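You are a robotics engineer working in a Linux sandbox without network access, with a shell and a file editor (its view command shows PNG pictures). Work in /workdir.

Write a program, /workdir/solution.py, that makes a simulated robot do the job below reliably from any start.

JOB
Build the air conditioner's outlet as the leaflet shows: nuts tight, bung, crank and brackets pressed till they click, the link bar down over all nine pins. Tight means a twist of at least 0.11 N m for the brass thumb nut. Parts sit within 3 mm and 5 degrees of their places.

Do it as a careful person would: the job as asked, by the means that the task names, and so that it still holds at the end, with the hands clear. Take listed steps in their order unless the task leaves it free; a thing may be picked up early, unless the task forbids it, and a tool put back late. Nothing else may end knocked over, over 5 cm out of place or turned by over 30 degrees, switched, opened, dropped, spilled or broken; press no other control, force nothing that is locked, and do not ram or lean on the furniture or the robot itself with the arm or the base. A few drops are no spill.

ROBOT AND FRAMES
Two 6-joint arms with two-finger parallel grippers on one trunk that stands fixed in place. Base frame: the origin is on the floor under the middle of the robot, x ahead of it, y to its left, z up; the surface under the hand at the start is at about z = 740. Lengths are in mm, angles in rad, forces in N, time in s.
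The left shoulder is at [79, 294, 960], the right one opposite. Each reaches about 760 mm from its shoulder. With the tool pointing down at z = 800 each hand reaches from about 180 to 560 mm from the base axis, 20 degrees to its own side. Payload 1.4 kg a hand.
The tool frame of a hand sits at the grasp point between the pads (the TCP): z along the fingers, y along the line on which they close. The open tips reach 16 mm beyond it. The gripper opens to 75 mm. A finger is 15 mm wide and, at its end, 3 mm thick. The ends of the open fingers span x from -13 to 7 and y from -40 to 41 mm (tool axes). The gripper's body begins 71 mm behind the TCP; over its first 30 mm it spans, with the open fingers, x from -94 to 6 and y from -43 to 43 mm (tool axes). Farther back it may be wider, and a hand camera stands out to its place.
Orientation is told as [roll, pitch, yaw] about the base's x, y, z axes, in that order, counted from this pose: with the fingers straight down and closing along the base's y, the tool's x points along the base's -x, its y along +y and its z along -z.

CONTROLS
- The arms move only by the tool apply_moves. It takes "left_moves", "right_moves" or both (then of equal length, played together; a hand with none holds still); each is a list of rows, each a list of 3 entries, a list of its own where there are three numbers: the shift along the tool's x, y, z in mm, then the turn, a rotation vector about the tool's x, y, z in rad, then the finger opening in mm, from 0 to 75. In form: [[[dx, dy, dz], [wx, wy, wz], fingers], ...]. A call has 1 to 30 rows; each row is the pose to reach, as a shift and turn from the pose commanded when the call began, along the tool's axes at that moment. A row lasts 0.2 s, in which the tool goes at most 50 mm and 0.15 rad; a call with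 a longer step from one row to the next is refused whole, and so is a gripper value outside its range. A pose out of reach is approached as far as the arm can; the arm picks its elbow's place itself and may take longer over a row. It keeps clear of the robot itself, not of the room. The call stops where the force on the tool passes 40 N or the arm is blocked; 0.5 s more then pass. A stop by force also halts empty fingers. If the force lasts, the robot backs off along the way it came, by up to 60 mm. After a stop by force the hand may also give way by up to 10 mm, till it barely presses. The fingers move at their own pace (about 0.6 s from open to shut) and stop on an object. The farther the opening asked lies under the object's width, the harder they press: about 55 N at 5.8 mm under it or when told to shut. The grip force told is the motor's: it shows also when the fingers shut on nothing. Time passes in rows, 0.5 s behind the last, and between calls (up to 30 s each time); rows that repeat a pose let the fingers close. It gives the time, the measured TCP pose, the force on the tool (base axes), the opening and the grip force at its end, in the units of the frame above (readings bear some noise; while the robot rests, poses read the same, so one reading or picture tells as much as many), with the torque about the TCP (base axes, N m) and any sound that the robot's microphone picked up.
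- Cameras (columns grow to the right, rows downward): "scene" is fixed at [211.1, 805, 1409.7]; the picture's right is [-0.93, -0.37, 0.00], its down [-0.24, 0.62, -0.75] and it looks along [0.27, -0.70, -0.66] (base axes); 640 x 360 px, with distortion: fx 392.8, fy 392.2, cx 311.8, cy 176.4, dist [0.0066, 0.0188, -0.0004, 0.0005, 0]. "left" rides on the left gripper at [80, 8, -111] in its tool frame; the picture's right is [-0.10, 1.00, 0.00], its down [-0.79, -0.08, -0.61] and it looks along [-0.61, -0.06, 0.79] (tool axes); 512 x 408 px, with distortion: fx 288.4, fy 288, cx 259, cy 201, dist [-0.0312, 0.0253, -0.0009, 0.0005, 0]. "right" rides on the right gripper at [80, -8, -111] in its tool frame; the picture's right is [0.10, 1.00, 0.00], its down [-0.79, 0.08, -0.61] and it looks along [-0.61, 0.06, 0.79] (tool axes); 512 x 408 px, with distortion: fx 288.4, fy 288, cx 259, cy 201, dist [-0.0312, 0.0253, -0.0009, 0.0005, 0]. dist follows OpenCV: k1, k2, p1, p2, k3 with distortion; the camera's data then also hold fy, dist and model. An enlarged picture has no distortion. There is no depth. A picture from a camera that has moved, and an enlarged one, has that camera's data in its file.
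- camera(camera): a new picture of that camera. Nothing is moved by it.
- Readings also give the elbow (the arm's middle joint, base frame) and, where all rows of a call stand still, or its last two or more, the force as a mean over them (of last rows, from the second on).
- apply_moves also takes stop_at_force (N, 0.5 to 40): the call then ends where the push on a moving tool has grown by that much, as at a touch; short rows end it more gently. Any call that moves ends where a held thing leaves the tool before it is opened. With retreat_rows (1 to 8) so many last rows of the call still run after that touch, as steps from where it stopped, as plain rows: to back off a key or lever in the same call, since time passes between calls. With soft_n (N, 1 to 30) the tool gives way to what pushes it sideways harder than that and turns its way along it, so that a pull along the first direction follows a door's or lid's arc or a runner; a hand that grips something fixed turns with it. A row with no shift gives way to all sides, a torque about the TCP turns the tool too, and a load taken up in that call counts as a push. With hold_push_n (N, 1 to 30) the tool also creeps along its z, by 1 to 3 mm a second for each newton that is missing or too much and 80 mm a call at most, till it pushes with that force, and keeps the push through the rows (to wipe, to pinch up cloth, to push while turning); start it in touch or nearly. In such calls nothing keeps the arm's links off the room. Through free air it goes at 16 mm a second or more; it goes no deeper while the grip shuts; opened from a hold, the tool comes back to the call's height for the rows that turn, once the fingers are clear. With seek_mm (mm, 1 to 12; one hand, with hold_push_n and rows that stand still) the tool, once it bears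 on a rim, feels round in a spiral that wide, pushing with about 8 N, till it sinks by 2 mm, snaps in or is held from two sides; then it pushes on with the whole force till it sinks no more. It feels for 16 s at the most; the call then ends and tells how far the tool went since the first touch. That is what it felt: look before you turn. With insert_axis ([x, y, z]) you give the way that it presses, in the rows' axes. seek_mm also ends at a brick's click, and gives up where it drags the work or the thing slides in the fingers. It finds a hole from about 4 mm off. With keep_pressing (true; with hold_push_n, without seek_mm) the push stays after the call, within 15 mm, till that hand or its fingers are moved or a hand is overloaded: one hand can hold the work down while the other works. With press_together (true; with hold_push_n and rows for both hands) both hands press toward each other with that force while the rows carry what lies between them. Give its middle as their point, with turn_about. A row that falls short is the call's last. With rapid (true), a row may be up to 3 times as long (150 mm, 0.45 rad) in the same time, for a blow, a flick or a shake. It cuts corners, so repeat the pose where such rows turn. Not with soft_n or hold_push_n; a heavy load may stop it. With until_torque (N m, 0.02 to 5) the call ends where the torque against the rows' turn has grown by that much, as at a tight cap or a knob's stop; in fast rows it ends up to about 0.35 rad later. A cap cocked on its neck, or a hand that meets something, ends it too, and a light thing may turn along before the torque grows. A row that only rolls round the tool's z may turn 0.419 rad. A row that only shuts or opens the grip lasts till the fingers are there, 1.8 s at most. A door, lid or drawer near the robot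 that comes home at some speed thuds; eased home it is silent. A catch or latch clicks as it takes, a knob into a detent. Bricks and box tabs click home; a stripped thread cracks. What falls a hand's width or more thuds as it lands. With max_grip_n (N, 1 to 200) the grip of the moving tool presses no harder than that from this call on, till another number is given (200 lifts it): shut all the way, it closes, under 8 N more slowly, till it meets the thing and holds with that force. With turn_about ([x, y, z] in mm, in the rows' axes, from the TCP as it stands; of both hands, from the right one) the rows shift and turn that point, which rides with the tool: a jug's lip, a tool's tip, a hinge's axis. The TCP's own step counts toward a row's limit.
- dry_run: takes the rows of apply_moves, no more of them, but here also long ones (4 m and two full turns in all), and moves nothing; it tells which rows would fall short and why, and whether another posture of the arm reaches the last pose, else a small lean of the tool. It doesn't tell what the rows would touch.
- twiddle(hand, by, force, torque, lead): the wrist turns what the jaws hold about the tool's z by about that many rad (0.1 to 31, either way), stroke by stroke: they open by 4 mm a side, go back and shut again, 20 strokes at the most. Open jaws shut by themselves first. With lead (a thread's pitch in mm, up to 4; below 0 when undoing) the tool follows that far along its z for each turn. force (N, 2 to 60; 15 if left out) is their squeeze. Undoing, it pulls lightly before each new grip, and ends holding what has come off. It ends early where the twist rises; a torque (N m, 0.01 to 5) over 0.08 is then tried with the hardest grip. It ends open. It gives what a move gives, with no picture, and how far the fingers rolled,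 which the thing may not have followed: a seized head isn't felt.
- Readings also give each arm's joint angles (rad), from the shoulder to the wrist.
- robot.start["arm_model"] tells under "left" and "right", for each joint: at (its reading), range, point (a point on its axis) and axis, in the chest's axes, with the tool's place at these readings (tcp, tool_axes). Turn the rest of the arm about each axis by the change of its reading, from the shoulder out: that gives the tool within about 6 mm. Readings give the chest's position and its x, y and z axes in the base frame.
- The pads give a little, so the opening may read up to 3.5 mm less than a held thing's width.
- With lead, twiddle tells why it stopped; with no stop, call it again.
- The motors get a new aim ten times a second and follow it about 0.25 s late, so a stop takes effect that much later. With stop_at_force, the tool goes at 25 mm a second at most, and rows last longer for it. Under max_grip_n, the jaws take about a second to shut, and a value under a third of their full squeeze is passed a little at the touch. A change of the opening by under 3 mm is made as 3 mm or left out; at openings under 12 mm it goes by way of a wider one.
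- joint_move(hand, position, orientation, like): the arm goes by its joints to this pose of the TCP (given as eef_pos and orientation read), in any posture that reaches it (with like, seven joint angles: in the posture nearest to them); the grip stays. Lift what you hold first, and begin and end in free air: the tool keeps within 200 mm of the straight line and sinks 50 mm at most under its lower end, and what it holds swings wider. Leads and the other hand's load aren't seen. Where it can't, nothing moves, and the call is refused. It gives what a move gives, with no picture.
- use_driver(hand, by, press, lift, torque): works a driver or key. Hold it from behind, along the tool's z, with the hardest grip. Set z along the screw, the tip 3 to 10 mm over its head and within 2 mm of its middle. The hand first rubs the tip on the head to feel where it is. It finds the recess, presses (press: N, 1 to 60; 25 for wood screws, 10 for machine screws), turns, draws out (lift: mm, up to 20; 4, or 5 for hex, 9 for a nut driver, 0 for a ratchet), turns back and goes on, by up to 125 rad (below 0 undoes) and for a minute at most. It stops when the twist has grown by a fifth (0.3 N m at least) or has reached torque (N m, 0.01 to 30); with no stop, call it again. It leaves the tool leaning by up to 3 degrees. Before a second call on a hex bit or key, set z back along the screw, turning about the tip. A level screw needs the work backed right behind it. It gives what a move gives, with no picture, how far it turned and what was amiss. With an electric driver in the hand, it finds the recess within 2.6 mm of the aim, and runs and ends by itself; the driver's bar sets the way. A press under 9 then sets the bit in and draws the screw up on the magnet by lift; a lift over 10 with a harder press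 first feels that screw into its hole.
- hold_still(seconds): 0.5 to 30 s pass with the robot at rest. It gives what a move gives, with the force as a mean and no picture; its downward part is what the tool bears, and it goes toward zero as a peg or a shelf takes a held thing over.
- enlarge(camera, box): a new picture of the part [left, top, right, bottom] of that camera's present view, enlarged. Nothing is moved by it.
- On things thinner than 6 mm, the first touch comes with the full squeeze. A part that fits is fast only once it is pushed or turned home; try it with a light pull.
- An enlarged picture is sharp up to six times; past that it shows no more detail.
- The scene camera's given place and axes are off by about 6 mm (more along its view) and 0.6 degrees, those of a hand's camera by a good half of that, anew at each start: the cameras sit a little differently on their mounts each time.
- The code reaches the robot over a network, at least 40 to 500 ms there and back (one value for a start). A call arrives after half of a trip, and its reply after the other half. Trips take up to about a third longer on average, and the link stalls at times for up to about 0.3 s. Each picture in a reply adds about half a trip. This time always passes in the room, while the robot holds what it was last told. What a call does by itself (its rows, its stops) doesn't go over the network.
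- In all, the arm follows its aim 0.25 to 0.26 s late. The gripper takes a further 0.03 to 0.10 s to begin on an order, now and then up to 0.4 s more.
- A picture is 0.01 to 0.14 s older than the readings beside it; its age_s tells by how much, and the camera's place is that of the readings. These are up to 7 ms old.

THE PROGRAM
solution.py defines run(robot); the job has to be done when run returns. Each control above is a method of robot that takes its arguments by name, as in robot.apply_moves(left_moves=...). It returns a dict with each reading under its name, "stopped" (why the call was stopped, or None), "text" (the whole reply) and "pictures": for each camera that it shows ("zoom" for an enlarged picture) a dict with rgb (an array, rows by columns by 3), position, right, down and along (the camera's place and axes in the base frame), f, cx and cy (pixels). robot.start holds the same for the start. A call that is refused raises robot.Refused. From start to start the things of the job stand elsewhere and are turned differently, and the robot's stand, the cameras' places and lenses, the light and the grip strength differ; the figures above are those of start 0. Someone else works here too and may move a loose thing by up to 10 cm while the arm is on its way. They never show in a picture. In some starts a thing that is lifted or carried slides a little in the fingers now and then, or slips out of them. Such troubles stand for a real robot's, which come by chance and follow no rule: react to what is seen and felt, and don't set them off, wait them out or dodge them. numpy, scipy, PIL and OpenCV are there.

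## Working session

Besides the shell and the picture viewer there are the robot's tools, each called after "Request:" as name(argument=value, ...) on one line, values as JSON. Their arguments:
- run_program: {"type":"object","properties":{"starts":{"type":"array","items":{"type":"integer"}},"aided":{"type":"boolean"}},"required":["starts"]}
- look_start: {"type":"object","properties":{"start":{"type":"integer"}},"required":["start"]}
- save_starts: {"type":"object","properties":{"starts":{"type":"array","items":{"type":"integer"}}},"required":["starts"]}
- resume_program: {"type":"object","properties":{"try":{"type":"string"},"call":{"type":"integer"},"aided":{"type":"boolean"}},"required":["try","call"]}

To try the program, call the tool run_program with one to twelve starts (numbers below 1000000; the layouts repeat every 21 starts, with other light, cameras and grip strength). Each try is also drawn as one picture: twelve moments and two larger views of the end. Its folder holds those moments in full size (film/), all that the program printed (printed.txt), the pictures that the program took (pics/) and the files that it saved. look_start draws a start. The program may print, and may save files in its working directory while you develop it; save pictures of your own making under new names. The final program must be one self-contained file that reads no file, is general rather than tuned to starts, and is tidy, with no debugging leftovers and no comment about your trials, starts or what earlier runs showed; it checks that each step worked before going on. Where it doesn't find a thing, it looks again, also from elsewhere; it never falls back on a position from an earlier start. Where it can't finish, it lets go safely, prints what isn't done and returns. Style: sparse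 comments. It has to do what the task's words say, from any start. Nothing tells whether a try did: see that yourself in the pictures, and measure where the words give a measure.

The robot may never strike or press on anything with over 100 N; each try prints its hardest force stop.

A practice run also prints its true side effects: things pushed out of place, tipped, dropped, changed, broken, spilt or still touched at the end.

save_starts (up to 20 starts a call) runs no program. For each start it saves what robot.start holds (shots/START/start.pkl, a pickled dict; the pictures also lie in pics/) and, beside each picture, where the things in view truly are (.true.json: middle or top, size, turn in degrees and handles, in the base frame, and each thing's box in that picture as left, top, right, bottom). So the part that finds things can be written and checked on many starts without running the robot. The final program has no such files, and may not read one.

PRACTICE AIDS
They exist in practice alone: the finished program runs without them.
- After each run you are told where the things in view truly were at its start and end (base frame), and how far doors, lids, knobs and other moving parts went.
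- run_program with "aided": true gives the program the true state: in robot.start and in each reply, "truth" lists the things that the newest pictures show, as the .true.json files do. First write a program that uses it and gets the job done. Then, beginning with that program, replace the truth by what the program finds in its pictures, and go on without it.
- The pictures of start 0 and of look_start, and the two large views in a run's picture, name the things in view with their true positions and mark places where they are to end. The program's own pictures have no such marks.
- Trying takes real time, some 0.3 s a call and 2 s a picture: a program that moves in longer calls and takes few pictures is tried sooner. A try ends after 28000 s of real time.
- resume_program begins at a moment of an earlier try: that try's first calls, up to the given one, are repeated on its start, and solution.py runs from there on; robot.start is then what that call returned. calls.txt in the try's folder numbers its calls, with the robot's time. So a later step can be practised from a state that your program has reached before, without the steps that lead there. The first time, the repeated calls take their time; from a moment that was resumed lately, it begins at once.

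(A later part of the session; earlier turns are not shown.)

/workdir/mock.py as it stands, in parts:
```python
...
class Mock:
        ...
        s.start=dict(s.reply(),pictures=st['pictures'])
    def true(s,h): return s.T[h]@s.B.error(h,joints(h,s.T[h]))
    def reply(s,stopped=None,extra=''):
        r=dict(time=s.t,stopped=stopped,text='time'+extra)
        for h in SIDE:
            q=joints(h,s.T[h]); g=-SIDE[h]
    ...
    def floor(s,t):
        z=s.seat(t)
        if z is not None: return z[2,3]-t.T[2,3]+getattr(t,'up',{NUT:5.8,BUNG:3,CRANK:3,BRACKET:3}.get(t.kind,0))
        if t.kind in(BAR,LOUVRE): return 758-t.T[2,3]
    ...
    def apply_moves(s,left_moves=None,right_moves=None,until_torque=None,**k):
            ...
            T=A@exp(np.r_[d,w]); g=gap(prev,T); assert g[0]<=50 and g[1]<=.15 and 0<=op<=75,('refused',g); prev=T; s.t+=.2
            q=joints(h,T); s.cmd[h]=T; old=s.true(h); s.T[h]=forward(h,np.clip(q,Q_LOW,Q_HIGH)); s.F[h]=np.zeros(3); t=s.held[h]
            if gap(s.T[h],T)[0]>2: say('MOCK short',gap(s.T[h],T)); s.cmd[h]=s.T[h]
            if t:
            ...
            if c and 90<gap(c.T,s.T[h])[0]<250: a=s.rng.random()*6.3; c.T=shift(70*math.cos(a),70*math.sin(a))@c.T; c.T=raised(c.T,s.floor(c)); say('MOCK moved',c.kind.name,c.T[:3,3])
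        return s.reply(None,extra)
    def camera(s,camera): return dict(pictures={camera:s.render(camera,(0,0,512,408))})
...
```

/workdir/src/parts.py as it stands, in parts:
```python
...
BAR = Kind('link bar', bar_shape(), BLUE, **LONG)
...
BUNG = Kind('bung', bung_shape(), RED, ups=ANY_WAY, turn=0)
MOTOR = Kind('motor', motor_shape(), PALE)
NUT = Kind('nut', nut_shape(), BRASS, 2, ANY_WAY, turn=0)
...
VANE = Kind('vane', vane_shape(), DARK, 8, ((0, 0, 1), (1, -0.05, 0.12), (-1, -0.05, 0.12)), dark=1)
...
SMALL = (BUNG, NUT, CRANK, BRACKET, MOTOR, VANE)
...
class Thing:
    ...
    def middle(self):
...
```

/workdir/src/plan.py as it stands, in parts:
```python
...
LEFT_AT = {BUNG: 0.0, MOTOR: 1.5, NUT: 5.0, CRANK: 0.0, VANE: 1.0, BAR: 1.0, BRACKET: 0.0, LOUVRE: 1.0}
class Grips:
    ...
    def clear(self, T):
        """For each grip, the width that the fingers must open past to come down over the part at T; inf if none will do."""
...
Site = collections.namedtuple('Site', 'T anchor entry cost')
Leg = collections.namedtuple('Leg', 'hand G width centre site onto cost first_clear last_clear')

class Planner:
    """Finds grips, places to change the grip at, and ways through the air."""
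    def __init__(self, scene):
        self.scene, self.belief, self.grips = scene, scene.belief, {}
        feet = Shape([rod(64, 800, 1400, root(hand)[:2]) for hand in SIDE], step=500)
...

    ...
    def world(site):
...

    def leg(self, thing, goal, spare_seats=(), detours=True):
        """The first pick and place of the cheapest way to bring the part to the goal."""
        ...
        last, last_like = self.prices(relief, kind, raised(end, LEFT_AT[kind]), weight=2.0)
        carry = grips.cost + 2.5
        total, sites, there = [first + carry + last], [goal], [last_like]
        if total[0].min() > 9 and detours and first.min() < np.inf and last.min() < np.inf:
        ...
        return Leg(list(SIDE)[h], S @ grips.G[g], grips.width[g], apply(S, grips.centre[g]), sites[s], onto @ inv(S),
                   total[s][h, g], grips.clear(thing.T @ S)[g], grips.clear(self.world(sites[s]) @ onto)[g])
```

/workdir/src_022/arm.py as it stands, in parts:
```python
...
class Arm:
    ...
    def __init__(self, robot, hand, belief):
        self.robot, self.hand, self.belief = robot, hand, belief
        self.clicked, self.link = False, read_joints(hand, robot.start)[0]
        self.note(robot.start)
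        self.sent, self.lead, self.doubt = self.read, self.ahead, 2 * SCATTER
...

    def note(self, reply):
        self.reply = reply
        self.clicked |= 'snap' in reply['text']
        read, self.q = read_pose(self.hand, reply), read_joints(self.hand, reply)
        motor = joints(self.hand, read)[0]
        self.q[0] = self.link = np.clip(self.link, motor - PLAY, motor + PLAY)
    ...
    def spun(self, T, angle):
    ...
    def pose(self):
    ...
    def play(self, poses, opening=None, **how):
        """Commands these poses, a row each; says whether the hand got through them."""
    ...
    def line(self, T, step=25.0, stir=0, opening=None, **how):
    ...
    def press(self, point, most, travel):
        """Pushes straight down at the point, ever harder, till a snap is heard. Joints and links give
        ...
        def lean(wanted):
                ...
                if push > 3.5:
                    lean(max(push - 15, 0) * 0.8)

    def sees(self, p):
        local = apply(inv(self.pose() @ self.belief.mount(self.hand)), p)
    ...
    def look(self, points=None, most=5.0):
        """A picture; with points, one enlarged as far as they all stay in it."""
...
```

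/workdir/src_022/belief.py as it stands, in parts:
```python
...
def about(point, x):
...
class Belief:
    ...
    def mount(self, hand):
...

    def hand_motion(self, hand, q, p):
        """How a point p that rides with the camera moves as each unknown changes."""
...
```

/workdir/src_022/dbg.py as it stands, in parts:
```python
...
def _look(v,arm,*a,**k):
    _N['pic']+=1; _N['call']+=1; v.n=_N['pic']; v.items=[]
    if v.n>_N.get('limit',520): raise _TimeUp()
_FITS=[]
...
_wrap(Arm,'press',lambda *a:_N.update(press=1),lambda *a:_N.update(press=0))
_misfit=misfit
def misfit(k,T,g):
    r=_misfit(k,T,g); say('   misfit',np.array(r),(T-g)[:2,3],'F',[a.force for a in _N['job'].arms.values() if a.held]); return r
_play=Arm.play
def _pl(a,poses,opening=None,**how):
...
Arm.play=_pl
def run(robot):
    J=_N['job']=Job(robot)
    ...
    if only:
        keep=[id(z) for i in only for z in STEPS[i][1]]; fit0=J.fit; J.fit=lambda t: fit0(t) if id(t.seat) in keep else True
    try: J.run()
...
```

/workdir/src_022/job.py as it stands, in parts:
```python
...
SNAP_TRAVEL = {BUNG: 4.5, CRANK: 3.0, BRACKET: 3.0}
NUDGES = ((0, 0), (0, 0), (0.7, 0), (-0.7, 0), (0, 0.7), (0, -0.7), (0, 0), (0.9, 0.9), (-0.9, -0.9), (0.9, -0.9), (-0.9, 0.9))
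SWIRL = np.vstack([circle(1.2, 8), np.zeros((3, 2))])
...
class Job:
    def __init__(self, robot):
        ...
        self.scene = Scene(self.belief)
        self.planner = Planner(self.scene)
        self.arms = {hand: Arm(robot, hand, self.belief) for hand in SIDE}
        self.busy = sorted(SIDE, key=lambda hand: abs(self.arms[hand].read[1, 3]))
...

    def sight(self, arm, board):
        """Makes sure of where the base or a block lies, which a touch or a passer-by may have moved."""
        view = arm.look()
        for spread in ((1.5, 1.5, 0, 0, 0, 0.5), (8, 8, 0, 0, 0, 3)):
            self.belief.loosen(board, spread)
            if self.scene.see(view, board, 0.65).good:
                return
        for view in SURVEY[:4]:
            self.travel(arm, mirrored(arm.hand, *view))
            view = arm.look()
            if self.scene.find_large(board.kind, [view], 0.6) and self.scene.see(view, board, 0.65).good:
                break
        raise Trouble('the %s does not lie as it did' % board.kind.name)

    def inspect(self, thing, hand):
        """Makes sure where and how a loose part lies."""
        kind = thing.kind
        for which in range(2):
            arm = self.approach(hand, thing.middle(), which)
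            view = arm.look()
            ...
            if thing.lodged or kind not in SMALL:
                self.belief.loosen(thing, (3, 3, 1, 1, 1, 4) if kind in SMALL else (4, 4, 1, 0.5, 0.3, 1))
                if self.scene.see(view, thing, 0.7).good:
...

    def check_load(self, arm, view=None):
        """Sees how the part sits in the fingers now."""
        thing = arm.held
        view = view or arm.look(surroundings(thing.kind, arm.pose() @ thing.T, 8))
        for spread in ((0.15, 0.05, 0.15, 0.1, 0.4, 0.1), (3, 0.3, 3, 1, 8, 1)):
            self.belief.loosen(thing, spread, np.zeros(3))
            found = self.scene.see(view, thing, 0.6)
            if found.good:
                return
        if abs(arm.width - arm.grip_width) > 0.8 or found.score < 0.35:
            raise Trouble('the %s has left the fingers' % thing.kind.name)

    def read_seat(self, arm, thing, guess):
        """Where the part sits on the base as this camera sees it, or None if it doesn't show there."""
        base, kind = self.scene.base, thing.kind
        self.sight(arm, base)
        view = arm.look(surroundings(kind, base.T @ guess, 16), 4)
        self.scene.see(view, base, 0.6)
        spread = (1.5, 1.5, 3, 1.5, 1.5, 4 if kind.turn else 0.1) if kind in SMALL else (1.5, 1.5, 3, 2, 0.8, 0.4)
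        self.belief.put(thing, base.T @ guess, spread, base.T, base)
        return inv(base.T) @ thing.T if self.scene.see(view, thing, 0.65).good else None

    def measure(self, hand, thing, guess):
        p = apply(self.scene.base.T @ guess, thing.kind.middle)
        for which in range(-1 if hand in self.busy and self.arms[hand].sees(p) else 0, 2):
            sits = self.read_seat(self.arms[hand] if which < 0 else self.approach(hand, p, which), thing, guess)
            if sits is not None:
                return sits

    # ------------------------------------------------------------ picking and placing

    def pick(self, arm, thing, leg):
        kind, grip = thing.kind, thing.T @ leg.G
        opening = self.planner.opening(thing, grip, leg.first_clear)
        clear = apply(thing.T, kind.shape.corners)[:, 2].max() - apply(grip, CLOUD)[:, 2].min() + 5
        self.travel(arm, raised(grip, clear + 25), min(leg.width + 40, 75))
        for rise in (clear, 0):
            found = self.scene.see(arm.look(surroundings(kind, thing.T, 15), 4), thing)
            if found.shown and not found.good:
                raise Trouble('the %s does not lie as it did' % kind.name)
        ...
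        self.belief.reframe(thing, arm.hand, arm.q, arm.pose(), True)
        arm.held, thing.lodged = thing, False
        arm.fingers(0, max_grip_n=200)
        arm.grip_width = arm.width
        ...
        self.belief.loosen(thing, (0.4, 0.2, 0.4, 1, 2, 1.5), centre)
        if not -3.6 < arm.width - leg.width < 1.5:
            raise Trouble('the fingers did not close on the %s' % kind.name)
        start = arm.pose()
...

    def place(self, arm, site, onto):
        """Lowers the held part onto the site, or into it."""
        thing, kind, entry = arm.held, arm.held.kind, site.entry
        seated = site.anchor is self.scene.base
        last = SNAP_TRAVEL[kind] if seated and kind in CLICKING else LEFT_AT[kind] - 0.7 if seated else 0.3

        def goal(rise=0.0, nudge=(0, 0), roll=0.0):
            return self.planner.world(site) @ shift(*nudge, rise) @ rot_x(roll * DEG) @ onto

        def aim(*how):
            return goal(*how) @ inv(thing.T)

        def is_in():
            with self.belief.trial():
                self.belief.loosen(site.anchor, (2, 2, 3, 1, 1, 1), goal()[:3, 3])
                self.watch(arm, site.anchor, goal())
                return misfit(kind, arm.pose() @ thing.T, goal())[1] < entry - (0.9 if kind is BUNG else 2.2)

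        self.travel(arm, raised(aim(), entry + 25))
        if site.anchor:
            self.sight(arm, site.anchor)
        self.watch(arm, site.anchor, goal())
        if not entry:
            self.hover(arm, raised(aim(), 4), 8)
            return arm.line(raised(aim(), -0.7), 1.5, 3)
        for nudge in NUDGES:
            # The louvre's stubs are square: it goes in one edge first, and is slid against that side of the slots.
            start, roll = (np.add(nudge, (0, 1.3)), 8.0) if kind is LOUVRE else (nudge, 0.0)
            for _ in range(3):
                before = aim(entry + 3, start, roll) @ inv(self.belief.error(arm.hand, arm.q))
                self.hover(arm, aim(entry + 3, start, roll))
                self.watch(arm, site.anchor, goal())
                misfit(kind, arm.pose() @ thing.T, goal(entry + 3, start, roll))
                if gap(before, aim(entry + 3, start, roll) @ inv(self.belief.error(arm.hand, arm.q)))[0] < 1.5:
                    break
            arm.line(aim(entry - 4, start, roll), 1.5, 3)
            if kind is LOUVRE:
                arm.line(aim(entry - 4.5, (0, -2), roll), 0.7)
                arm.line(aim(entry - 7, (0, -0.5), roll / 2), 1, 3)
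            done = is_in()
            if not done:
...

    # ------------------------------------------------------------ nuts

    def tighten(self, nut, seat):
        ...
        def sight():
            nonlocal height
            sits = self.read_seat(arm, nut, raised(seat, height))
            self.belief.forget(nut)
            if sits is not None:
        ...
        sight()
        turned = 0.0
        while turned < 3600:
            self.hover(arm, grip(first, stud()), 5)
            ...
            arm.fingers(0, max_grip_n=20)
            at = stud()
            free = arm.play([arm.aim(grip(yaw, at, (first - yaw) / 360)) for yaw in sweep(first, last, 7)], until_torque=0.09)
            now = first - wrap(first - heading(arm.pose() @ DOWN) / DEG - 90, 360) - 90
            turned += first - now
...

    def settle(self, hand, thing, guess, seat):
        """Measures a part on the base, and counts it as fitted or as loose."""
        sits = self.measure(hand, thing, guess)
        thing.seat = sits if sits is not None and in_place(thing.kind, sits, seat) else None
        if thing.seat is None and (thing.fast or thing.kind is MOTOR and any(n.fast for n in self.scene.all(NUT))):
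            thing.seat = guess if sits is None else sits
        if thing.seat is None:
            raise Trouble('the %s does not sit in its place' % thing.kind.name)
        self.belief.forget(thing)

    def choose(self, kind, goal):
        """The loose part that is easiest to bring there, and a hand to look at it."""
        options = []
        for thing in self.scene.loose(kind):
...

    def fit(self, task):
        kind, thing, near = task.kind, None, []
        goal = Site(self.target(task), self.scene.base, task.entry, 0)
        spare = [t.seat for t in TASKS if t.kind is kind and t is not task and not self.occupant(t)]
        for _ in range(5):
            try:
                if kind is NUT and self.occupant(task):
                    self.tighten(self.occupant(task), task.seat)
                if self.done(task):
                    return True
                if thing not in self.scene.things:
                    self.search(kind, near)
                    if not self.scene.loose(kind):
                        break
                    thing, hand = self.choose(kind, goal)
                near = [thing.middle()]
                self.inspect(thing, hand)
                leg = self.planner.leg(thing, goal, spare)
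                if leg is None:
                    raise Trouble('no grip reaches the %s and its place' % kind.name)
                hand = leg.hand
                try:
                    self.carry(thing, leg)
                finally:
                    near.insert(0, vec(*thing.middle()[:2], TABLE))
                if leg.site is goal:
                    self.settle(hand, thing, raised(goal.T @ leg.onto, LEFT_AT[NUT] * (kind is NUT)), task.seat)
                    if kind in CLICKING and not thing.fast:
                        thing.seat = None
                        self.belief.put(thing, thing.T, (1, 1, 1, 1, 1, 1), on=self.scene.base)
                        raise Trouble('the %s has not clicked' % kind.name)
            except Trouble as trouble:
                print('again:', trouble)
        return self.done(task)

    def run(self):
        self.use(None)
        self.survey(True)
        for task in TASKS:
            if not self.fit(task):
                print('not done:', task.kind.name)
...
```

View /workdir/v/a.jpg

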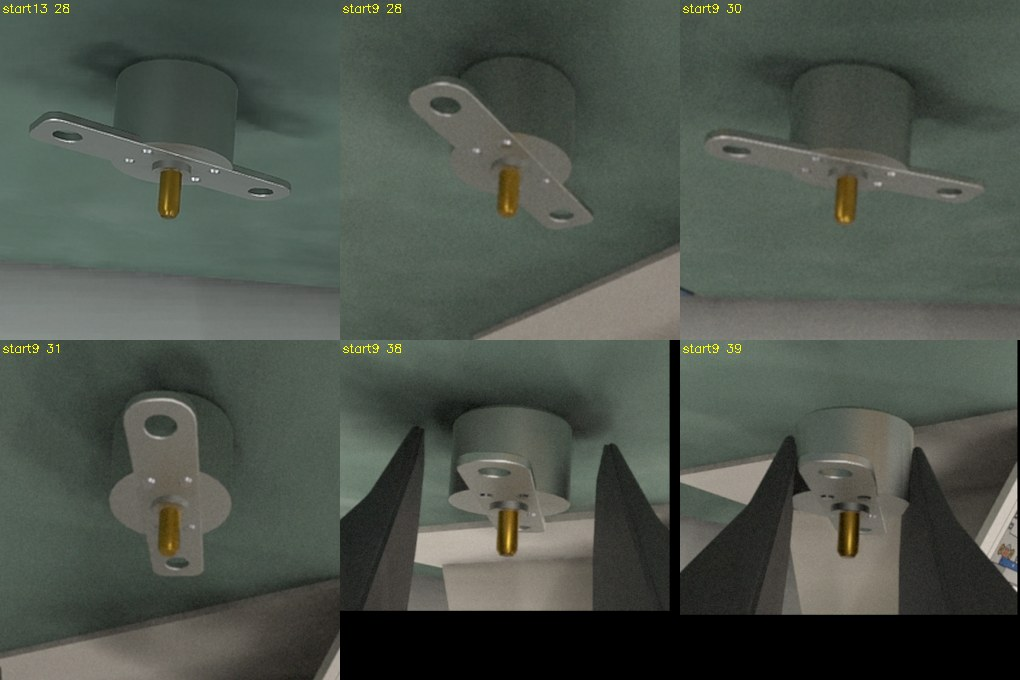

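```bash
cd /workdir && cat runs/02[0-2]*/out.txt | grep ' ! ' | sed 's/.* w [0-9.]* //' | sed 's/[0-9.]\+/N/g' | sort | uniq -c | sort -rn | head -20; grep -n -B12 -A14 'leav\|left the' runs/022_start16/out.txt | cut -c1-200 | head -60; grep -h 'place w' runs/022*/out.txt | awk '{print $5}' | sort -n | tr '\n' ' '
```

```text
     30 N cN     ! r F [ N  N N] M [N, N, N] zN w N
     23 N cN     ! r F [ N  N N] M [N, N, -N] zN w N
     17 N cN     ! r F [-N  N N] M [N, N, N] zN w N
     16 N cN     ! r F [-N  N N] M [N, N, -N] zN w N
     14 stopped in row N (right hand): the torque grew by the amount asked; the commanded pose is now the measured one
     11 stopped in row N (right hand): the force on the tool passed its limit at N N (the readings are from after the stop); the commanded pose is now the me
     11 heard: snap
      8 N cN     ! r F [N N N] M [-N, N, N] zN w N
      7 N cN     ! r F [N N N] M [N, N, -N] zN w N
      6 N cN     ! r F [-N -N  N] M [N, -N, N] zN w N
      6  N cN     ! r F [-N -N  N] M [N, -N, N] zN w N
      5 left hand out of reach, approached as far as the arm can: row N (row N: the arm can't take that pose from this posture; short by N mm and N rad)
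      5 N cN     ! r F [ N N N] M [N, N, N] zN w N
      4 the right tool went since the first touch: [N, -N, -N]
      4 the left tool went since the first touch: [N, -N, -N]
      4 N cN     ! r F [N N N] M [-N, N, -N] zN w N
      4 N cN     ! r F [-N -N  N] M [N, N, N] zN w N
      4 N cN     ! r F [-N -N  N] M [N, N, -N] zN w N
      4 N cN     ! r F [-N  N  N] M [N, N, -N] zN w N
      4 N cN     ! r F [ N  N  N] M [N, N, -N] zN w N
206- 389 c124 FITTED bracket True base [516.8  69.8 739.6] y-90 t0
207- 389 c124 FIT louvre [  0.  -39.   27.5] cpu127
208- 397 c126       trim [ 0.4  0.5 -0.8] 0.2
209- 402 c127       trim [-0.6 -0.5  0.1] 0.1
210- 402 c127     v80 see base 0.98/154 s2 [-1.4 -1.5 -0.3 -0.1  0.1 -0. ] 
211- 402 c127     v80 see louvre 0.99/106 s0 [ 0.6  0.4 -0.4 -0.  -0.   0.2] 
212- 402 c127  carry louvre left w42.0 cost2.5 from [389.5  68.9 769.2] y90 t2 to [477.3  69.2 776.6] y91 t0 base
213- 407 c128       trim [0.4 0.3 0.4] 0.1
214- 407 c128     v81 see louvre 1.00/88 s7 [-1.3  1.   1.3 -0.2  0.4 -0.4] 
215- 409 c129       trim [ 0.   0.5 -0.4] 0.3
216- 409 c129     v82 see louvre 1.00/87 s0 [ 0.3  0.1  0.2 -0.  -0.   0.1] 
217- 412 c130     v83 see louvre 1.00/87 s1 [ 0.4  0.1 -0.1 -0.  -0.1  0.1] 
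218: 416 c133     ! l F [ 2.4 -1.5 -0.7] M [0.0, -0.01, 0.04] z808.2 w 3.6 stopped in row 5 (left hand): the held thing left the tool; the commanded pose is now the measured one
219- 416 c133     v84 held louvre 0.43/69 s7 [ 0.1  0.4  0.1 -0.2 -2.5  3.2] BAD
220- 416 c133     v84 held louvre 1.00/69 s34 [-0.2  3.3  2.5 -2.7 -2.4  0.5] 
221- 420 c135 PRINT again: the arm was stopped
222- 424 c137       trim [-1.1  0.2  0.2] 0.4
223- 424 c137     v85 see base 0.99/187 s1 [-0.8 -0.9 -0.2 -0.1  0.1 -0.1] 
224- 424 c137     v85 see louvre 0.91/104 s10 [-9.7  0.4 -4.9  0.4  1.3 -0.1] 
225- 424 c137  carry louvre left w42.0 cost2.5 from [381.7  68.9 800.7] y89 t3 to [477.3  69.1 776.6] y90 t0 base
226- 429 c138       trim [0.8 0.  0.8] 0.5
227- 429 c138     v86 see louvre 0.51/87 s3 [ 1.8 -0.7 -0.3 -0.2 -1.1 -0.1] BAD
228- 429 c138 PRINT again: the louvre does not lie as it did
229- 432 c139       trim [-0.1  0.2 -1. ] 0.2
230- 432 c139     v87 see base 1.00/182 s1 [-1.  -1.3 -0.2 -0.   0.1 -0.2] 
231- 432 c139     v87 see louvre 0.93/106 s7 [-0.9 -1.7 -2.7 -0.   0.4 -0.1] 
232- 432 c139  carry louvre left w42.0 cost2.5 from [380.7  67.2 798.3] y89 t3 to [477.2  69.  776.6] y90 t0 base
1.6 1.6 1.6 1.6 1.6 1.6 1.9 1.9 3.0 11.2 14.2 14.5 14.5 14.5 15.0 15.1 17.3 17.6 18.1 18.6 26.2 29.0 29.0 29.0 29.0 29.0 29.0 29.0 29.0 29.1 29.2 29.2 29.3 36.0 40.9 40.9 41.0 41.0 41.0 41.0 41.0 41.0 41.0 41.0 41.0 41.0 
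```

```bash
cd /workdir && python - <<'E'
p='src/job.py'; s=open(p).read()
def rep(a,b):
    global s
    assert a in s,a
    s=s.replace(a,b)
def between(a,b,new):
    global s
    i=s.index(a); j=s.index(b,i); s=s[:i]+new+s[j:]
between('NUDGES = ','AXES = ','''NUDGES = ((0, 0), (0, 0), (0, 0), (1, 0), (-1, 0), (0, 1), (0, -1), (0, 0))
# Sideways shift and rise, counted from the rim, of a part that feels for its hole.
SPIRAL = ([((0.5 + i / 18) * circle(1, 6)[i % 6], 0.5 - i / 8) for i in range(24)] +
          [(np.zeros(2), z) for z in (-3, -3.7, -4.4, -5, -5.1, -5)])
''')
between('    def sight(self','    def inspect','''    def sight(self, arm, board):
        """Makes sure of where the base or a block lies; says whether it is about where it was."""
        view = arm.look()
        for spread in ((1.5, 1.5, 0, 0, 0, 0.5), (8, 8, 0, 0, 0, 3)):
            self.belief.loosen(board, spread)
            if self.scene.see(view, board, 0.65).good:
                return True
        for view in SURVEY[:4]:
            self.travel(arm, mirrored(arm.hand, *view))
            view = arm.look()
            if self.scene.find_large(board.kind, [view], 0.6) and self.scene.see(view, board, 0.65).good:
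                break
        return False

    def expect(self, arm, board):
        if board and not self.sight(arm, board):
            raise Trouble('the %s does not lie as it did' % board.kind.name)

''')
rep("(3, 3, 1, 1, 1, 4) if kind in SMALL","(2, 2, 0.2, 0.3, 0.3, 4) if kind in SMALL")
between('    def check_load','    # ------------------------------------------------------------ picking','''    def check_load(self, arm, view=None):
        """Sees how the part sits in the fingers now."""
        thing = arm.held
        if arm.dropped or arm.width < arm.grip_width / 2:
            self.belief.reframe(thing, arm.hand, arm.q, arm.pose(), False)
            self.scene.forget(thing)
            arm.held = None
            arm.line(raised(arm.pose(), 30), 8, 2)
            raise Trouble('the %s has slipped out of the fingers' % thing.kind.name)
        view = view or arm.look(surroundings(thing.kind, arm.pose() @ thing.T, 8))
        for spread in ((0.15, 0.05, 0.15, 0.1, 0.4, 0.1), (3, 0.3, 3, 1, 8, 1)):
            self.belief.loosen(thing, spread, np.zeros(3))
            if self.scene.see(view, thing, 0.6).good:
                return

    def read_seat(self, arm, thing, guess):
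        """Where the part sits on the base as this camera sees it, or None if it doesn't show there."""
        base, kind = self.scene.base, thing.kind
        view = arm.look(surroundings(kind, base.T @ guess, 16), 4)
        self.scene.see(view, base, 0.6)
        spread = (1.5, 1.5, 3, 1.5, 1.5, 4 if kind.turn else 0.1) if kind in SMALL else (1.5, 1.5, 3, 2, 0.8, 0.4)
        self.belief.put(thing, base.T @ guess, spread, base.T, base)
        return inv(base.T) @ thing.T if self.scene.see(view, thing, 0.6).good else None

    def measure(self, hand, thing, guess, seat):
        """The part's pose on the base; a doubtful one is looked at again from elsewhere."""
        sits = None
        for which in range(-1, 3):
            p = apply(self.scene.base.T @ guess, thing.kind.middle)
            if which >= 0 or hand in self.busy and self.arms[hand].sees(p):
                arm = self.arms[hand] if which < 0 else self.approach(hand, p, which)
                seen = self.read_seat(arm, thing, guess) if self.sight(arm, self.scene.base) else None
                if seen is not None and (sits is not None or in_place(thing.kind, seen, seat)):
                    return seen
                sits = sits if seen is None else seen
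        return sits

''')
rep('''            found = self.scene.see(arm.look(surroundings(kind, thing.T, 15), 4), thing)
            if found.shown and not found.good:''','''            found = self.scene.see(arm.look(surroundings(kind, thing.T, 15), 4), thing, 0.45)
            if found.shown and not found.good:''')
rep('''        arm.held, thing.lodged = thing, False
''','''        arm.held, arm.dropped, thing.lodged = thing, False, False
''')
rep('''        if not -3.6 < arm.width - leg.width < 1.5:
            raise''','''        if not -3.6 < arm.width - leg.width < 1.5 or arm.width < 0.7:
            self.release(arm, max(leg.first_clear, arm.width))
            raise''')
between('    def place(self','    # ------------------------------------------------------------ nuts','''    def place(self, arm, site, onto):
        """Lowers the held part onto the site, or into it."""
        thing, kind, entry = arm.held, arm.held.kind, site.entry
        seated = site.anchor is self.scene.base
        clicks = seated and kind in CLICKING
        last = SNAP_TRAVEL[kind] if clicks else LEFT_AT[kind] - 0.7 if seated else 0.3

        def goal(rise=0.0, nudge=(0, 0)):
            return self.planner.world(site) @ shift(*nudge, rise) @ onto

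        def aim(*how):
            return goal(*how) @ inv(thing.T)

        def depth():
            with self.belief.trial():
                self.belief.loosen(site.anchor, (2, 2, 3, 1, 1, 1), goal()[:3, 3])
                self.watch(arm, site.anchor, goal())
                return entry - misfit(kind, arm.pose() @ thing.T, goal())[1]

        self.travel(arm, raised(aim(), entry + 25))
        self.expect(arm, site.anchor)
        self.watch(arm, site.anchor, goal())
        if not entry:
            self.hover(arm, raised(aim(), 4), 8)
            return arm.line(raised(aim(), -0.7), 1.5, 3)
        for attempt, nudge in enumerate(NUDGES):
            for _ in range(3):
                command = arm.aim(aim(entry + 3, nudge))
                self.hover(arm, aim(entry + 3, nudge))
                self.watch(arm, site.anchor, goal())
                if gap(command, arm.aim(aim(entry + 3, nudge)))[0] < 1.5:
                    break
            if attempt:
                arm.play([arm.aim(aim(entry + rise, aside + nudge)) for aside, rise in SPIRAL])
            else:
                arm.line(aim(entry - 5, nudge), 1.5, 3)
            sunk = depth()
            if sunk > (0.3 if clicks and kind is BUNG else 3):
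                arm.line(aim(last), 2, 3)
                thing.fast = clicks and arm.press((arm.pose() @ thing.T)[:3, 3], 45, SNAP_TRAVEL[kind] + 1)
                if thing.fast or not clicks:
                    return
            elif kind in SMALL and arm.force[2] > 3 and abs(sunk - 0.3) > 0.6:
                # The part rests on the rim, so it is nearer to the camera or farther from it than it seems.
                self.belief.lift_along_ray(thing, arm.hand, arm.pose(), np.clip(0.6 * (sunk - 0.3), -1, 1))
            self.go(arm, aim(entry + 6), 3)
            self.go(arm, arm.spun(aim(entry + 6), 0.006), 3, 1)
            self.expect(arm, site.anchor)
        raise Trouble('the %s does not go in' % kind.name)

    def put_back(self, arm, home, clear):
        try:
            self.place(arm, home, np.eye(4))
        except Trouble:
            if arm.held:
                height = apply(arm.pose() @ arm.held.T, arm.held.kind.shape.corners)[:, 2].min() - TABLE
                arm.line(raised(arm.pose(), -height), 4, stop_at_force=6)
        if arm.held:
            self.release(arm, clear)

    def carry(self, thing, leg):
        """One pick and place. A part that can't be placed goes back to where it was."""
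        arm, home, site = self.use(leg.hand), self.planner.home(thing), leg.site
        try:
            self.pick(arm, thing, leg)
            arm.clicked = False
            self.place(arm, site, leg.onto)
        except Trouble:
            self.planner.shun(thing.kind, leg)
            if arm.held:
                self.put_back(arm, home, leg.first_clear)
            raise
        self.release(arm, leg.last_clear)
        thing.lodged = site.entry > 0
        if thing.lodged:
            T = self.planner.world(site)
            self.belief.put(thing, T @ leg.onto, (0.5, 0.5, 0.4, 0.4, 0.4, 2), T, site.anchor)

''')
rep('''            nonlocal height
            sits''','''            nonlocal height
            self.expect(arm, base)
            sits''')
rep('''        turned = 0.0
        while''','''        turned, at, drift = 0.0, None, np.zeros(2)
        while''')
rep('''            at = stud()
            free = arm.play([arm.aim(grip(yaw, at, (first - yaw) / 360)) for yaw in sweep(first, last, 7)], until_torque=0.09)
''','''            # A stroke that dragged the base is steered the other way next time.
            drift = np.clip(drift + 0.6 * (stud() - at), -3, 3) if turned else drift
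            at = stud()
            free = arm.play([arm.aim(grip(yaw, at - drift * (first - yaw) / (first - last), (first - yaw) / 360))
                             for yaw in sweep(first, last, 7)], until_torque=0.09)
''')
between('    def settle','    def choose','''    def settle(self, hand, thing, guess, seat):
        """Measures a part on the base, and counts it as fitted or as loose."""
        thing.seat = guess
        sits = self.measure(hand, thing, guess, seat)
        held_fast = thing.fast or thing.kind is MOTOR and any(nut.fast for nut in self.scene.all(NUT))
        if not held_fast and (sits is None or not in_place(thing.kind, sits, seat)):
            thing.seat, thing.lodged = None, sits is not None
            self.belief.put(thing, self.scene.base.T @ (guess if sits is None else sits), (1, 1, 1, 1, 1, 2), on=self.scene.base)
            raise Trouble('the %s does not sit in its place' % thing.kind.name)
        thing.seat = guess if sits is None else sits
        self.belief.forget(thing)

''')
between('    def fit(self','def run(robot)','''    def fit(self, task):
        kind, thing, near, troubles = task.kind, None, [], 0
        goal = Site(self.target(task), self.scene.base, task.entry, 0)
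        spare = [t.seat for t in TASKS if t.kind is kind and t is not task and not self.occupant(t)]
        self.planner.shunned.clear()
        for _ in range(14):
            try:
                if kind is NUT and self.occupant(task):
                    self.tighten(self.occupant(task), task.seat)
                if self.done(task) or troubles > 5:
                    break
                if thing not in self.scene.things:
                    self.search(kind, near)
                    if not self.scene.loose(kind):
                        break
                    thing, hand = self.choose(kind, goal)
                near = [thing.middle()]
                self.inspect(thing, hand)
                leg = self.planner.leg(thing, goal, spare)
                if leg is None:
                    raise Trouble('no grip reaches the %s and its place' % kind.name)
                hand = leg.hand
                try:
                    self.carry(thing, leg)
                finally:
                    near.insert(0, vec(*thing.middle()[:2], TABLE))
                if leg.site is goal:
                    self.settle(hand, thing, raised(goal.T @ leg.onto, LEFT_AT[NUT] * (kind is NUT)), task.seat)
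            except Trouble as trouble:
                print('again:', trouble)
                troubles += 1
        return self.done(task)

    def recheck(self, kind):
        """Parts that only stand in their holes may have been turned or lifted since."""
        for task in [t for t in TASKS if t.kind is kind]:
            thing = self.occupant(task)
            try:
                self.settle(self.busy[0], thing, thing.seat, task.seat)
            except Trouble as trouble:
                print('again:', trouble)
                if not self.fit(task):
                    return False
        return True

    def run(self):
        try:
            self.use(None)
            self.survey(True)
            for task in TASKS:
                if task.kind is BAR and not self.recheck(VANE) or not self.fit(task):
                    break
        except (Trouble, self.refused) as trouble:
            print('stopped:', trouble)
        for task in TASKS:
            if not self.done(task):
                print('not done:', task.kind.name)
        self.use(None)


''')
rep('''        self.planner = Planner(self.scene)
''','''        self.planner, self.refused = Planner(self.scene), robot.Refused
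''')
open(p,'w').write(s)

p='src/arm.py'; s=open(p).read()
rep('''        self.clicked, self.link = False, read_joints(hand, robot.start)[0]
''','''        self.clicked = self.dropped = False
        self.link = read_joints(hand, robot.start)[0]
''')
rep('''        self.clicked |= 'snap' in reply['text']
''','''        self.clicked |= 'snap' in reply['text']
        self.dropped |= 'left the tool' in reply['text']
''')
rep('''                    lean(max(push - 15, 0) * 0.8)
''','''                    lean(max(push - 15, 0) * 0.8)
        return self.clicked
''')
open(p,'w').write(s)

p='src/belief.py'; s=open(p).read()
rep('''    def hand_motion(''','''    def lift_along_ray(self, thing, hand, tool, rise):
        """Moves a held part along the camera's line of sight, so that it looks the same but is higher."""
        ray = thing.middle() - self.mount(hand)[:3, 3]
        share = rise / min(tool[2, :3] @ ray, -0.4 * np.linalg.norm(ray))
        thing.T = pose(share * ray) @ thing.T
        self.x[2 * self.SIZE + SMALL.index(thing.kind)] -= share

    def hand_motion(''')
open(p,'w').write(s)

p='src/plan.py'; s=open(p).read()
rep('''self.scene, self.belief, self.grips = scene, scene.belief, {}''','''self.scene, self.belief, self.grips, self.shunned = scene, scene.belief, {}, []''')
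rep('''        carry = grips.cost + 2.5
''','''        carry = grips.cost + 2.5 + np.zeros((len(SIDE), 1))
        for h, g in self.shunned:
            carry[h] += 0.8 * (np.abs(grips.G - grips.G[g])[:, :3, :3].max((1, 2)) < 0.1)
''')
rep('''    def leg(self''','''    def shun(self, leg):
        """A grip that has failed, and those much like it, cost more from now on."""
        self.shunned.append(leg.index)

    def leg(self''')
rep("cost first_clear last_clear'","cost first_clear last_clear index'")
rep("@ onto)[g])","@ onto)[g], (h, g))")
open(p,'w').write(s)
p='src/job.py'; s=open(p).read()
rep("self.planner.shun(thing.kind, leg)","self.planner.shun(leg)")
open(p,'w').write(s)

p='src/dbg.py'; s=open(p).read()
rep("J.fit=lambda t: fit0(t) if id(t.seat) in keep else True","J.fit=lambda t: fit0(t) if id(t.seat) in keep else True; J.recheck=(J.recheck if {4,5}<=set(only) else lambda k:True)")
rep("_N.get('limit',520)","_N.get('limit',900)")
rep("_misfit=misfit","""_wrap(Belief,'lift_along_ray',lambda B,t,h,T,r:say('   alongray %.1f'%r))
_wrap(Job,'put_back',lambda *a:say(' put_back'))
_wrap(Job,'watch',None,lambda r,J,a,an,g:say('     at',(a.pose()@a.held.T-g)[:3,3],Rotation.from_matrix((a.pose()@a.held.T@inv(g))[:3,:3]).as_rotvec()/DEG,'F',a.force))
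_misfit=misfit""")
rep("""def misfit(k,T,g):
    r=_misfit(k,T,g); say('   misfit',np.array(r),(T-g)[:2,3],'F',[a.force for a in _N['job'].arms.values() if a.held]); return r
""","""def misfit(k,T,g):
    r=_misfit(k,T,g); say('   misfit',np.array(r)); return r
""")
open(p,'w').write(s)
E
sed -i "s/s.op\[h\]=0; return s.reply('left','\\\\nstopped: the thing left')/s.op[h]=0; return s.reply('left','\\\\nstopped: the held thing left the tool')/; s/{NUT:5.8,BUNG:3,/{NUT:5.8,BUNG:4.5,/" mock.py; grep -c 'left the tool' mock.py; pkill -f t_plan.py; tail -n +17 v/tplan.txt; (timeout 560 python mock.py 1 "[0,1,2,3]" > /tmp/m1.txt 2>&1 &  timeout 560 python mock.py 8 "[4,7,8]" 1 > /tmp/m8.txt 2>&1; wait); tail -5 /tmp/m1.txt /tmp/m8.txt; grep -h 'FIT\|PRINT\|MOCK\|TRUE' /tmp/mock1/out.txt /tmp/mock8/out.txt | cut -c1-250
```

```text
1
15 50s bun:r0/0,l30/30 mot:r0/0,r30/30 nut:r30/30 nut:r40/40 cra:l0/0,r50/40 van:l20/20 van:l20/20 van:l20/20 van:l20/20 van:l40/40 van:l40/40p van:l45/45p van:l30/30,l20/20 lin:l30/30p bra:FAIL(@[,364.,-110.,,746.]) bra:FAIL(@[,718.,-177.,,746.]) lou:l15/15
16 36s bun:l30/30 mot:r0/0 nut:r10/10 nut:r30/30 cra:r0/0,r50/40 van:l10/10 van:l10/10 van:l10/10 van:l0/0p van:l30/30p van:l20/20p van:l40/40p van:l40/40p lin:l20/20 bra:r40/40,l30/60 bra:r45/45,r60/30 lou:l5/5
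17 27s bun:r40/40,l30/30 mot:r30/30 nut:r40/40 nut:FAIL(pick@[,438.,-233.,,750.]) cra:r10/10,r50/40 van:l20/20 van:l20/20 van:l20/20 van:l20/20 van:l40/40 van:l0/0,l30/30 van:l60/60p van:l0/0,l20/20 lin:l20/20p bra:l30/30,l60/30 bra:l10/10,l40/50 lou:l5/5
18 21s bun:l0/0 mot:r0/0 nut:r0/0 nut:r0/0 cra:r50/40 van:l10/10 van:l10/10 van:l10/10 van:l10/10 van:l20/20 van:l10/10 van:l10/10p van:l45/45p lin:l0/0 bra:l20/20,l50/40 bra:r0/0,r60/30 lou:l10/10
19 19s bun:FAIL(pick@[,500.,-248.,,744.]) mot:r0/0 nut:r0/0 nut:r0/0 cra:r50/40 van:l10/10 van:l10/10 van:l10/10 van:l10/10 van:r40/40 van:l45/45 van:l20/20p van:l30/30,l20/20 lin:l25/25 bra:FAIL(pick@[652.,,,7.,746.]) bra:r45/45,r0/0 lou:l15/15tail: option used in invalid context -- 5
```

```bash
cd /workdir; cat /tmp/m1.txt | tail -n 8; cat /tmp/m8.txt | tail -n 8; ls /tmp/mock1 /tmp/mock8 | head; tail -n 5 /tmp/mock1/out.txt
```

```text
Traceback (most recent call last):
  File "/workdir/mock.py", line 112, in <module>
    R=Mock(); run(R)
  File "/workdir/mock.py", line 20, in __init__
    s.B=Belief(st); s.B.x=s.B.x+.7*np.linalg.cholesky(s.B.P+1e-14*np.eye(84))@s.rng.standard_normal(84)
                                                      ~~~~~^~~~~~~~~~~~~~~~~
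ValueError: operands could not be broadcast together with shapes (90,90) (84,84) 
Traceback (most recent call last):
  File "/workdir/mock.py", line 112, in <module>
    R=Mock(); run(R)
  File "/workdir/mock.py", line 20, in __init__
    s.B=Belief(st); s.B.x=s.B.x+.7*np.linalg.cholesky(s.B.P+1e-14*np.eye(84))@s.rng.standard_normal(84)
                                                      ~~~~~^~~~~~~~~~~~~~~~~
ValueError: operands could not be broadcast together with shapes (90,90) (84,84) 
/tmp/mock1:
all.py
out.txt

/tmp/mock8:
all.py
out.txt
```

```bash
cd /workdir; python - <<'E'
p='mock.py'; s=open(p).read()
s=s.replace("np.eye(84))@s.rng.standard_normal(84)","np.eye(90))@s.rng.standard_normal(90)")
s=s.replace("    def true(s,h): return s.T[h]@s.B.error(h,joints(h,s.T[h]))","""    link={}
    def true(s,h):
        m=joints(h,s.T[h])[0]; s.link[h]=np.clip(s.link.get(h,m),m-.0025,m+.0025); T=about(root(h),vec(0,0,0,0,0,s.link[h]-m))@s.T[h]
        return T@s.B.error(h,joints(h,T))""")
s=s.replace("        return s.reply(None,extra)","        s.true(h)\n        return s.reply(None,extra)")
open(p,'w').write(s)
E
(timeout 560 python mock.py 1 "[0,1,2,3]" > /tmp/m1.txt 2>&1 &  timeout 560 python mock.py 8 "[4,7,8]" 1 > /tmp/m8.txt 2>&1; wait); tail -n 5 /tmp/m1.txt; tail -n 5 /tmp/m8.txt; grep -h 'FIT\|PRINT\|MOCK\|TRUE' /tmp/mock1/out.txt /tmp/mock8/out.txt | cut -c1-250
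```

```text
not done: vane
not done: link bar
not done: bracket
not done: bracket
not done: louvre
not done: vane
not done: link bar
not done: bracket
not done: bracket
not done: louvre
  79 c51 FIT bung [-20.   42.    5.6] cpu42
 132 c89 PRINT again: the base does not lie as it did
 297 c202 PRINT again: the bung does not go in
 467 c317 PRINT again: the bung does not go in
 542 c368 PRINT again: the base does not lie as it did
 707 c480 PRINT again: the bung does not go in
 877 c595 PRINT again: the bung does not go in
 877 c595 FITTED bung False base [472.1 104.8 739.9] y-90 t0
 877 c595 PRINT not done: bung
 877 c595 PRINT not done: motor
 877 c595 PRINT not done: nut
 877 c595 PRINT not done: nut
 877 c595 PRINT not done: crank
 877 c595 PRINT not done: vane
 877 c595 PRINT not done: vane
 877 c595 PRINT not done: vane
 877 c595 PRINT not done: vane
 877 c595 PRINT not done: vane
 877 c595 PRINT not done: vane
 877 c595 PRINT not done: vane
 877 c595 PRINT not done: vane
 877 c595 PRINT not done: link bar
 877 c595 PRINT not done: bracket
 877 c595 PRINT not done: bracket
 877 c595 PRINT not done: louvre
 886 c597 TRUE []
  78 c51 FIT vane [-65.  13.   5.] cpu41
 117 c80 FITTED vane True base [469.4  28.6 739.9] y-88 t0
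 117 c80 FIT vane [-105.   13.    5.] cpu48
 150 c108 FITTED vane True base [469.6  28.3 739.9] y-88 t0
 150 c108 FIT vane [-145.   13.    5.] cpu54
 171 c123 MOCK slide
 187 c136 FITTED vane True base [469.6  28.2 739.9] y-88 t0
 187 c136 FIT vane [-185.   13.    5.] cpu60
 223 c164 FITTED vane True base [469.6  28.2 739.9] y-88 t0
 223 c164 FIT bracket [-195.   -39.     4.7] cpu66
 427 c295 PRINT again: the bracket does not go in
 478 c331 MOCK slide
 632 c439 MOCK drop
 636 c441 PRINT again: the bracket does not go in
 678 c470 PRINT again: the bracket is not where it seemed to be
 818 c554 MOCK slide
 941 c641 MOCK slide
 956 c649 PRINT again: the bracket does not go in
 977 c664 MOCK slide
1148 c780 PRINT again: the bracket does not go in
1155 c784 MOCK moved bracket [550.7 315.6 760.8]
1160 c787 PRINT again: the bracket does not lie as it did
1160 c787 FITTED bracket False base [469.1  28.3 739.9] y-88 t0
1160 c787 PRINT not done: bung
1160 c787 PRINT not done: motor
1160 c787 PRINT not done: nut
1160 c787 PRINT not done: nut
1160 c787 PRINT not done: crank
1160 c787 PRINT not done: vane
1160 c787 PRINT not done: vane
1160 c787 PRINT not done: vane
1160 c787 PRINT not done: vane
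1160 c787 PRINT not done: link bar
1160 c787 PRINT not done: bracket
1160 c787 PRINT not done: bracket
1160 c787 PRINT not done: louvre
1164 c788 TRUE [('vane', [0.1, 0.8, 0.0, 0.4, -0.3, 0.1]), ('vane', [-0.2, 0.3, 0.0, -0.1, -0.3, 0.2]), ('vane', [-0.1, 0.6, 0.0, 0.2, -0.2, 0.1]), ('vane', [-0.1, 0.5, 0.0, 0.0, -0.1, 0.0])]
```

```bash
cd /workdir; grep -A55 'FIT bung' /tmp/mock1/out.txt | cut -c1-170 | tail -n 42; grep -A70 'FIT bracket' /tmp/mock8/out.txt | cut -c1-170 | grep -v trim | tail -n 45
```

```text
 103 c66       trim [-0.  0. -0.] 0.0
 103 c67     v33 see base 0.67/244 s1 [ 0.1  0.2 -0.9  0.1  0.  -0. ] 
 103 c68     v34 see base 0.74/191 s0 [-0.1  0.  -0.  -0.   0.  -0. ] 
 103 c68     v34 held bung 0.87/37 s0 [ 0.1 -0.  -0.2 -0.  -0.2 -0. ] 
 103 c68      at [ 0.1 -0.2 33.3] [-0.  -0.1  0.1] F [0. 0. 0.]
 105 c69       trim [-0.  0. -0.] 0.0
 105 c70     v35 see base 0.72/127 s0 [-0.  0.  0. -0.  0. -0.] 
 105 c70     v35 held bung 0.86/48 s0 [ 0.1 -0.  -0.1 -0.1 -0.  -0. ] 
 105 c70      at [ 0.1 -0.1 10.5] [ 0. -0.  0.] F [0. 0. 0.]
 108 c72     v36 see base 0.68/98 s0 [-0.   0.   0.  -0.   0.  -0.1] 
 108 c72     v36 held bung 0.94/52 s19 [-0.7 -0.  -0.7 -0.  -0.  -0.1] 
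 108 c72      at [ 0.6 -0.1  4.2] [ 0.1 -0.5  0. ] F [ 0.   0.  10.4]
 108 c72    misfit [0.6 4.2]
 110 c74     ! r F [ 0.   0.  20.8] M [0, 0, 0] z769.0 w 15.401418718693686
 111 c75     ! r F [ 0.   0.  93.8] M [0, 0, 0] z762.2 w 15.401418718693686
 112 c76     ! r F [0. 0. 0.] M [0, 0, 0] z777.4 w 15.401418718693686
 115 c79     v37 see base 0.65/226 s0 [ 0.1  0.  -0.   0.  -0.   0. ] BAD
 115 c79     v37 see base 0.65/226 s0 [ 0.1  0.  -0.   0.  -0.   0. ] BAD
 119 c81       trim [ 0.  0. -0.] 0.0
 119 c82     v38 see base 0.78/183 s0 [-0.2 -0.  -0.1 -0.1 -0.1  0.1] 
 119 c82  put_back
 119 c82  place w 15.401418718693686 0
 124 c84       trim [0. 0. 0.] 0.0
 124 c85     v39 held bung 0.86/40 s0 [ 0.1 -0.  -0.2 -0.1  0.   0. ] 
 124 c85      at [-0.  0. 25.] [-0.  0.  0.] F [0. 0. 0.]
 127 c86       trim [0. 0. 0.] 0.0
 129 c87  placed F [0.  0.  1.3]
 132 c89 PRINT again: the base does not lie as it did
 138 c91       trim [0. 0. 0.] 0.0
 138 c92     v40 see parts block 1.00/99 s1 [-0.3 -0.   0.1 -0.2  0.  -0. ] 
 138 c93     v41 see bung 0.95/71 s0 [-0.   0.  -0.1 -0.3  0.  -0. ] 
 138 c93   examine bung True [ 395.3 -273.   740. ] y-0 t0 w1.52
 138 c93  carry bung right w17.0 cost6.7 from [ 395.3 -279.6  766.2] y-90 t40 to [507.8 121.7 771.8] y-150 t40 base
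 142 c94       trim [-0.  0. -0.] 0.0
 142 c95     v42 see bung 0.89/68 s1 [ 0.4 -0.6 -0.3 -0.1  0.   0. ] 
 144 c96       trim [ 0.  0. -0.] 0.0
 144 c97     v43 see bung 0.89/74 s0 [ 0.  -0.1 -0.1  0.   0.1  0. ] 
 147 c99     v44 see bung 0.89/99 s0 [ 0.   0.2 -0.1  0.   0.   0. ] 
 151 c103     v45 held bung 0.85/70 s0 [-0.  -0.   0.  -0.1 -0.  -0.1] 
 151 c103  picked inhand [ 0.  -0.   0.1 -0.1 -0.  -0.1]
 151 c103  place w 15.400671020528714 0
 158 c105       trim [ 0. -0.  0.] 0.0
 253 c181  place w 35.70599812177172 0
 260 c184     v81 held bracket 0.74/107 s0 [ 0.1 -0.  -0.1 -0.  -0.   0.1] 
 260 c184      at [-0.  0. 25.] [-0. -0. -0.] F [0. 0. 0.]
 265 c186  placed F [0.  0.  2.8]
 273 c191     v82 see base 0.81/100 s0 [-0.5 -0.1 -0.1  0.   0.1  0. ] 
 273 c191     v82 see vane block 1.00/105 s0 [ 0.1 -0.   0.4  0.  -0.   0. ] 
 273 c192     v83 see bracket 0.73/138 s0 [-0.   0.   0.  -0.1 -0.  -0. ] 
 273 c192   examine bracket True [480.6 316.8 760.9] y129 t90 w1.36
 273 c192  carry bracket left w30.0 cost7.3 from [461.3 350.3 772.5] y120 t60 to [421.9 233.  783.3] y-88 t30 base
 278 c195     v84 see bracket 0.65/114 s0 [-0.   0.1 -0.6  0.1  0.   0.1] 
 281 c197     v85 see bracket 0.65/92 s0 [ 0.  -0.1 -0.1 -0.   0.1 -0. ] 
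 284 c199     v86 see bracket 0.85/65 s0 [ 0. -0.  0.  0.  0.  0.] 
 288 c203     v87 held bracket 0.71/97 s0 [ 0.   0.3  0.1 -0.3  0.1 -0.2] 
 288 c203  picked inhand [-0.   0.  -0.  -0.3  0.1 -0.2]
 288 c203  place w 28.40298303798665 0
 295 c206     v88 see base 0.76/103 s0 [-0.5 -0.2  0.3 -0.   0.1 -0.1] 
 295 c207     v89 see base 0.65/44 s0 [ 0.  -0.1 -0.1  0.  -0.   0. ] 
 295 c207     v89 held bracket 0.76/96 s5 [ 0.8  0.1  0.1 -0.   1.3 -0. ] 
 295 c207      at [ 0.1 -0.6 35.4] [-0.9 -0.   0.1] F [0. 0. 0.]
 298 c209     v90 see base 0.67/54 s0 [-0.1 -0.1 -0.1 -0.   0.  -0. ] 
 298 c209     v90 held bracket 0.60/99 s0 [-0.1 -0.1  0.4  0.1  0.4  0.1] BAD
 298 c209     v90 held bracket 0.72/95 s1 [-1.8  0.5 -2.7 -0.7 -4.4 -0.4] 
 298 c209      at [-0.5  2.9 14.5] [4.3 0.8 0.1] F [0. 0. 0.]
 300 c211     v91 see base 0.70/65 s0 [ 0.  -0.1 -0.1  0.   0.   0. ] 
 300 c211     v91 held bracket 0.49/93 s1 [-0.2 -0.2  1.   0.2  0.   0.2] BAD
 300 c211     v91 held bracket 0.62/99 s1 [ 1.8 -0.5  2.9  0.6  4.7  0.4] 
 300 c211      at [ 0.6 -3.1 12.2] [-4.7 -0.9 -0.1] F [0. 0. 0.]
 303 c213     v92 see base 0.67/53 s0 [-0.1 -0.   0.1 -0.   0.  -0. ] 
 303 c213     v92 held bracket 0.61/99 s0 [-0.1 -0.1  0.1  0.2  0.1  0.1] 
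 303 c213      at [ 0.2  0.1 13.2] [-0.  -0.2 -0. ] F [0. 0. 0.]
 305 c215     v93 see base 0.74/69 s0 [-0.1 -0.1  1.  -0.3  0.1 -0. ] 
 305 c215     v93 held bracket 0.60/99 s0 [-0.1 -0.1  0.2  0.2  0.   0.1] BAD
 305 c215     v93 held bracket 0.79/94 s6 [ 0.7  0.3 -7.3 -0.4 -4.8 -0.2] 
 305 c215      at [-0.4  3.  11.4] [4.7 0.6 0.1] F [0. 0. 0.]
 305 c215    misfit [ 3.1 11.7]
 308 c218     v94 see base 0.73/109 s0 [-0.1  0.1  0.2 -0.   0.1 -0. ] 
 310 c220     v95 see base 0.67/53 s0 [-0.  -0.1 -0.  -0.   0.  -0. ] 
 310 c220     v95 held bracket 0.76/99 s0 [-0.  -0.1  0.1  0.2  0.   0.1] 
 310 c220      at [ 0.1  0.  13.3] [-0.  -0.1  0. ] F [0. 0. 0.]
 317 c222     v96 see base 0.74/69 s0 [-0.1 -0.1  0.7 -0.3  0.1 -0. ] 
 317 c222     v96 held bracket 0.60/99 s0 [-0.1 -0.1  0.2  0.2  0.   0.1] BAD
 317 c222     v96 held bracket 0.77/95 s6 [ 0.7  0.3 -7.4 -0.4 -4.8 -0.3] 
 317 c222      at [-0.4  2.9 11.4] [4.7 0.6 0.1] F [0. 0. 0.]
 317 c222    misfit [ 3.  11.8]
 319 c225     v97 see base 0.73/109 s0 [-0.1  0.1  0.2  0.   0.  -0. ] 
```

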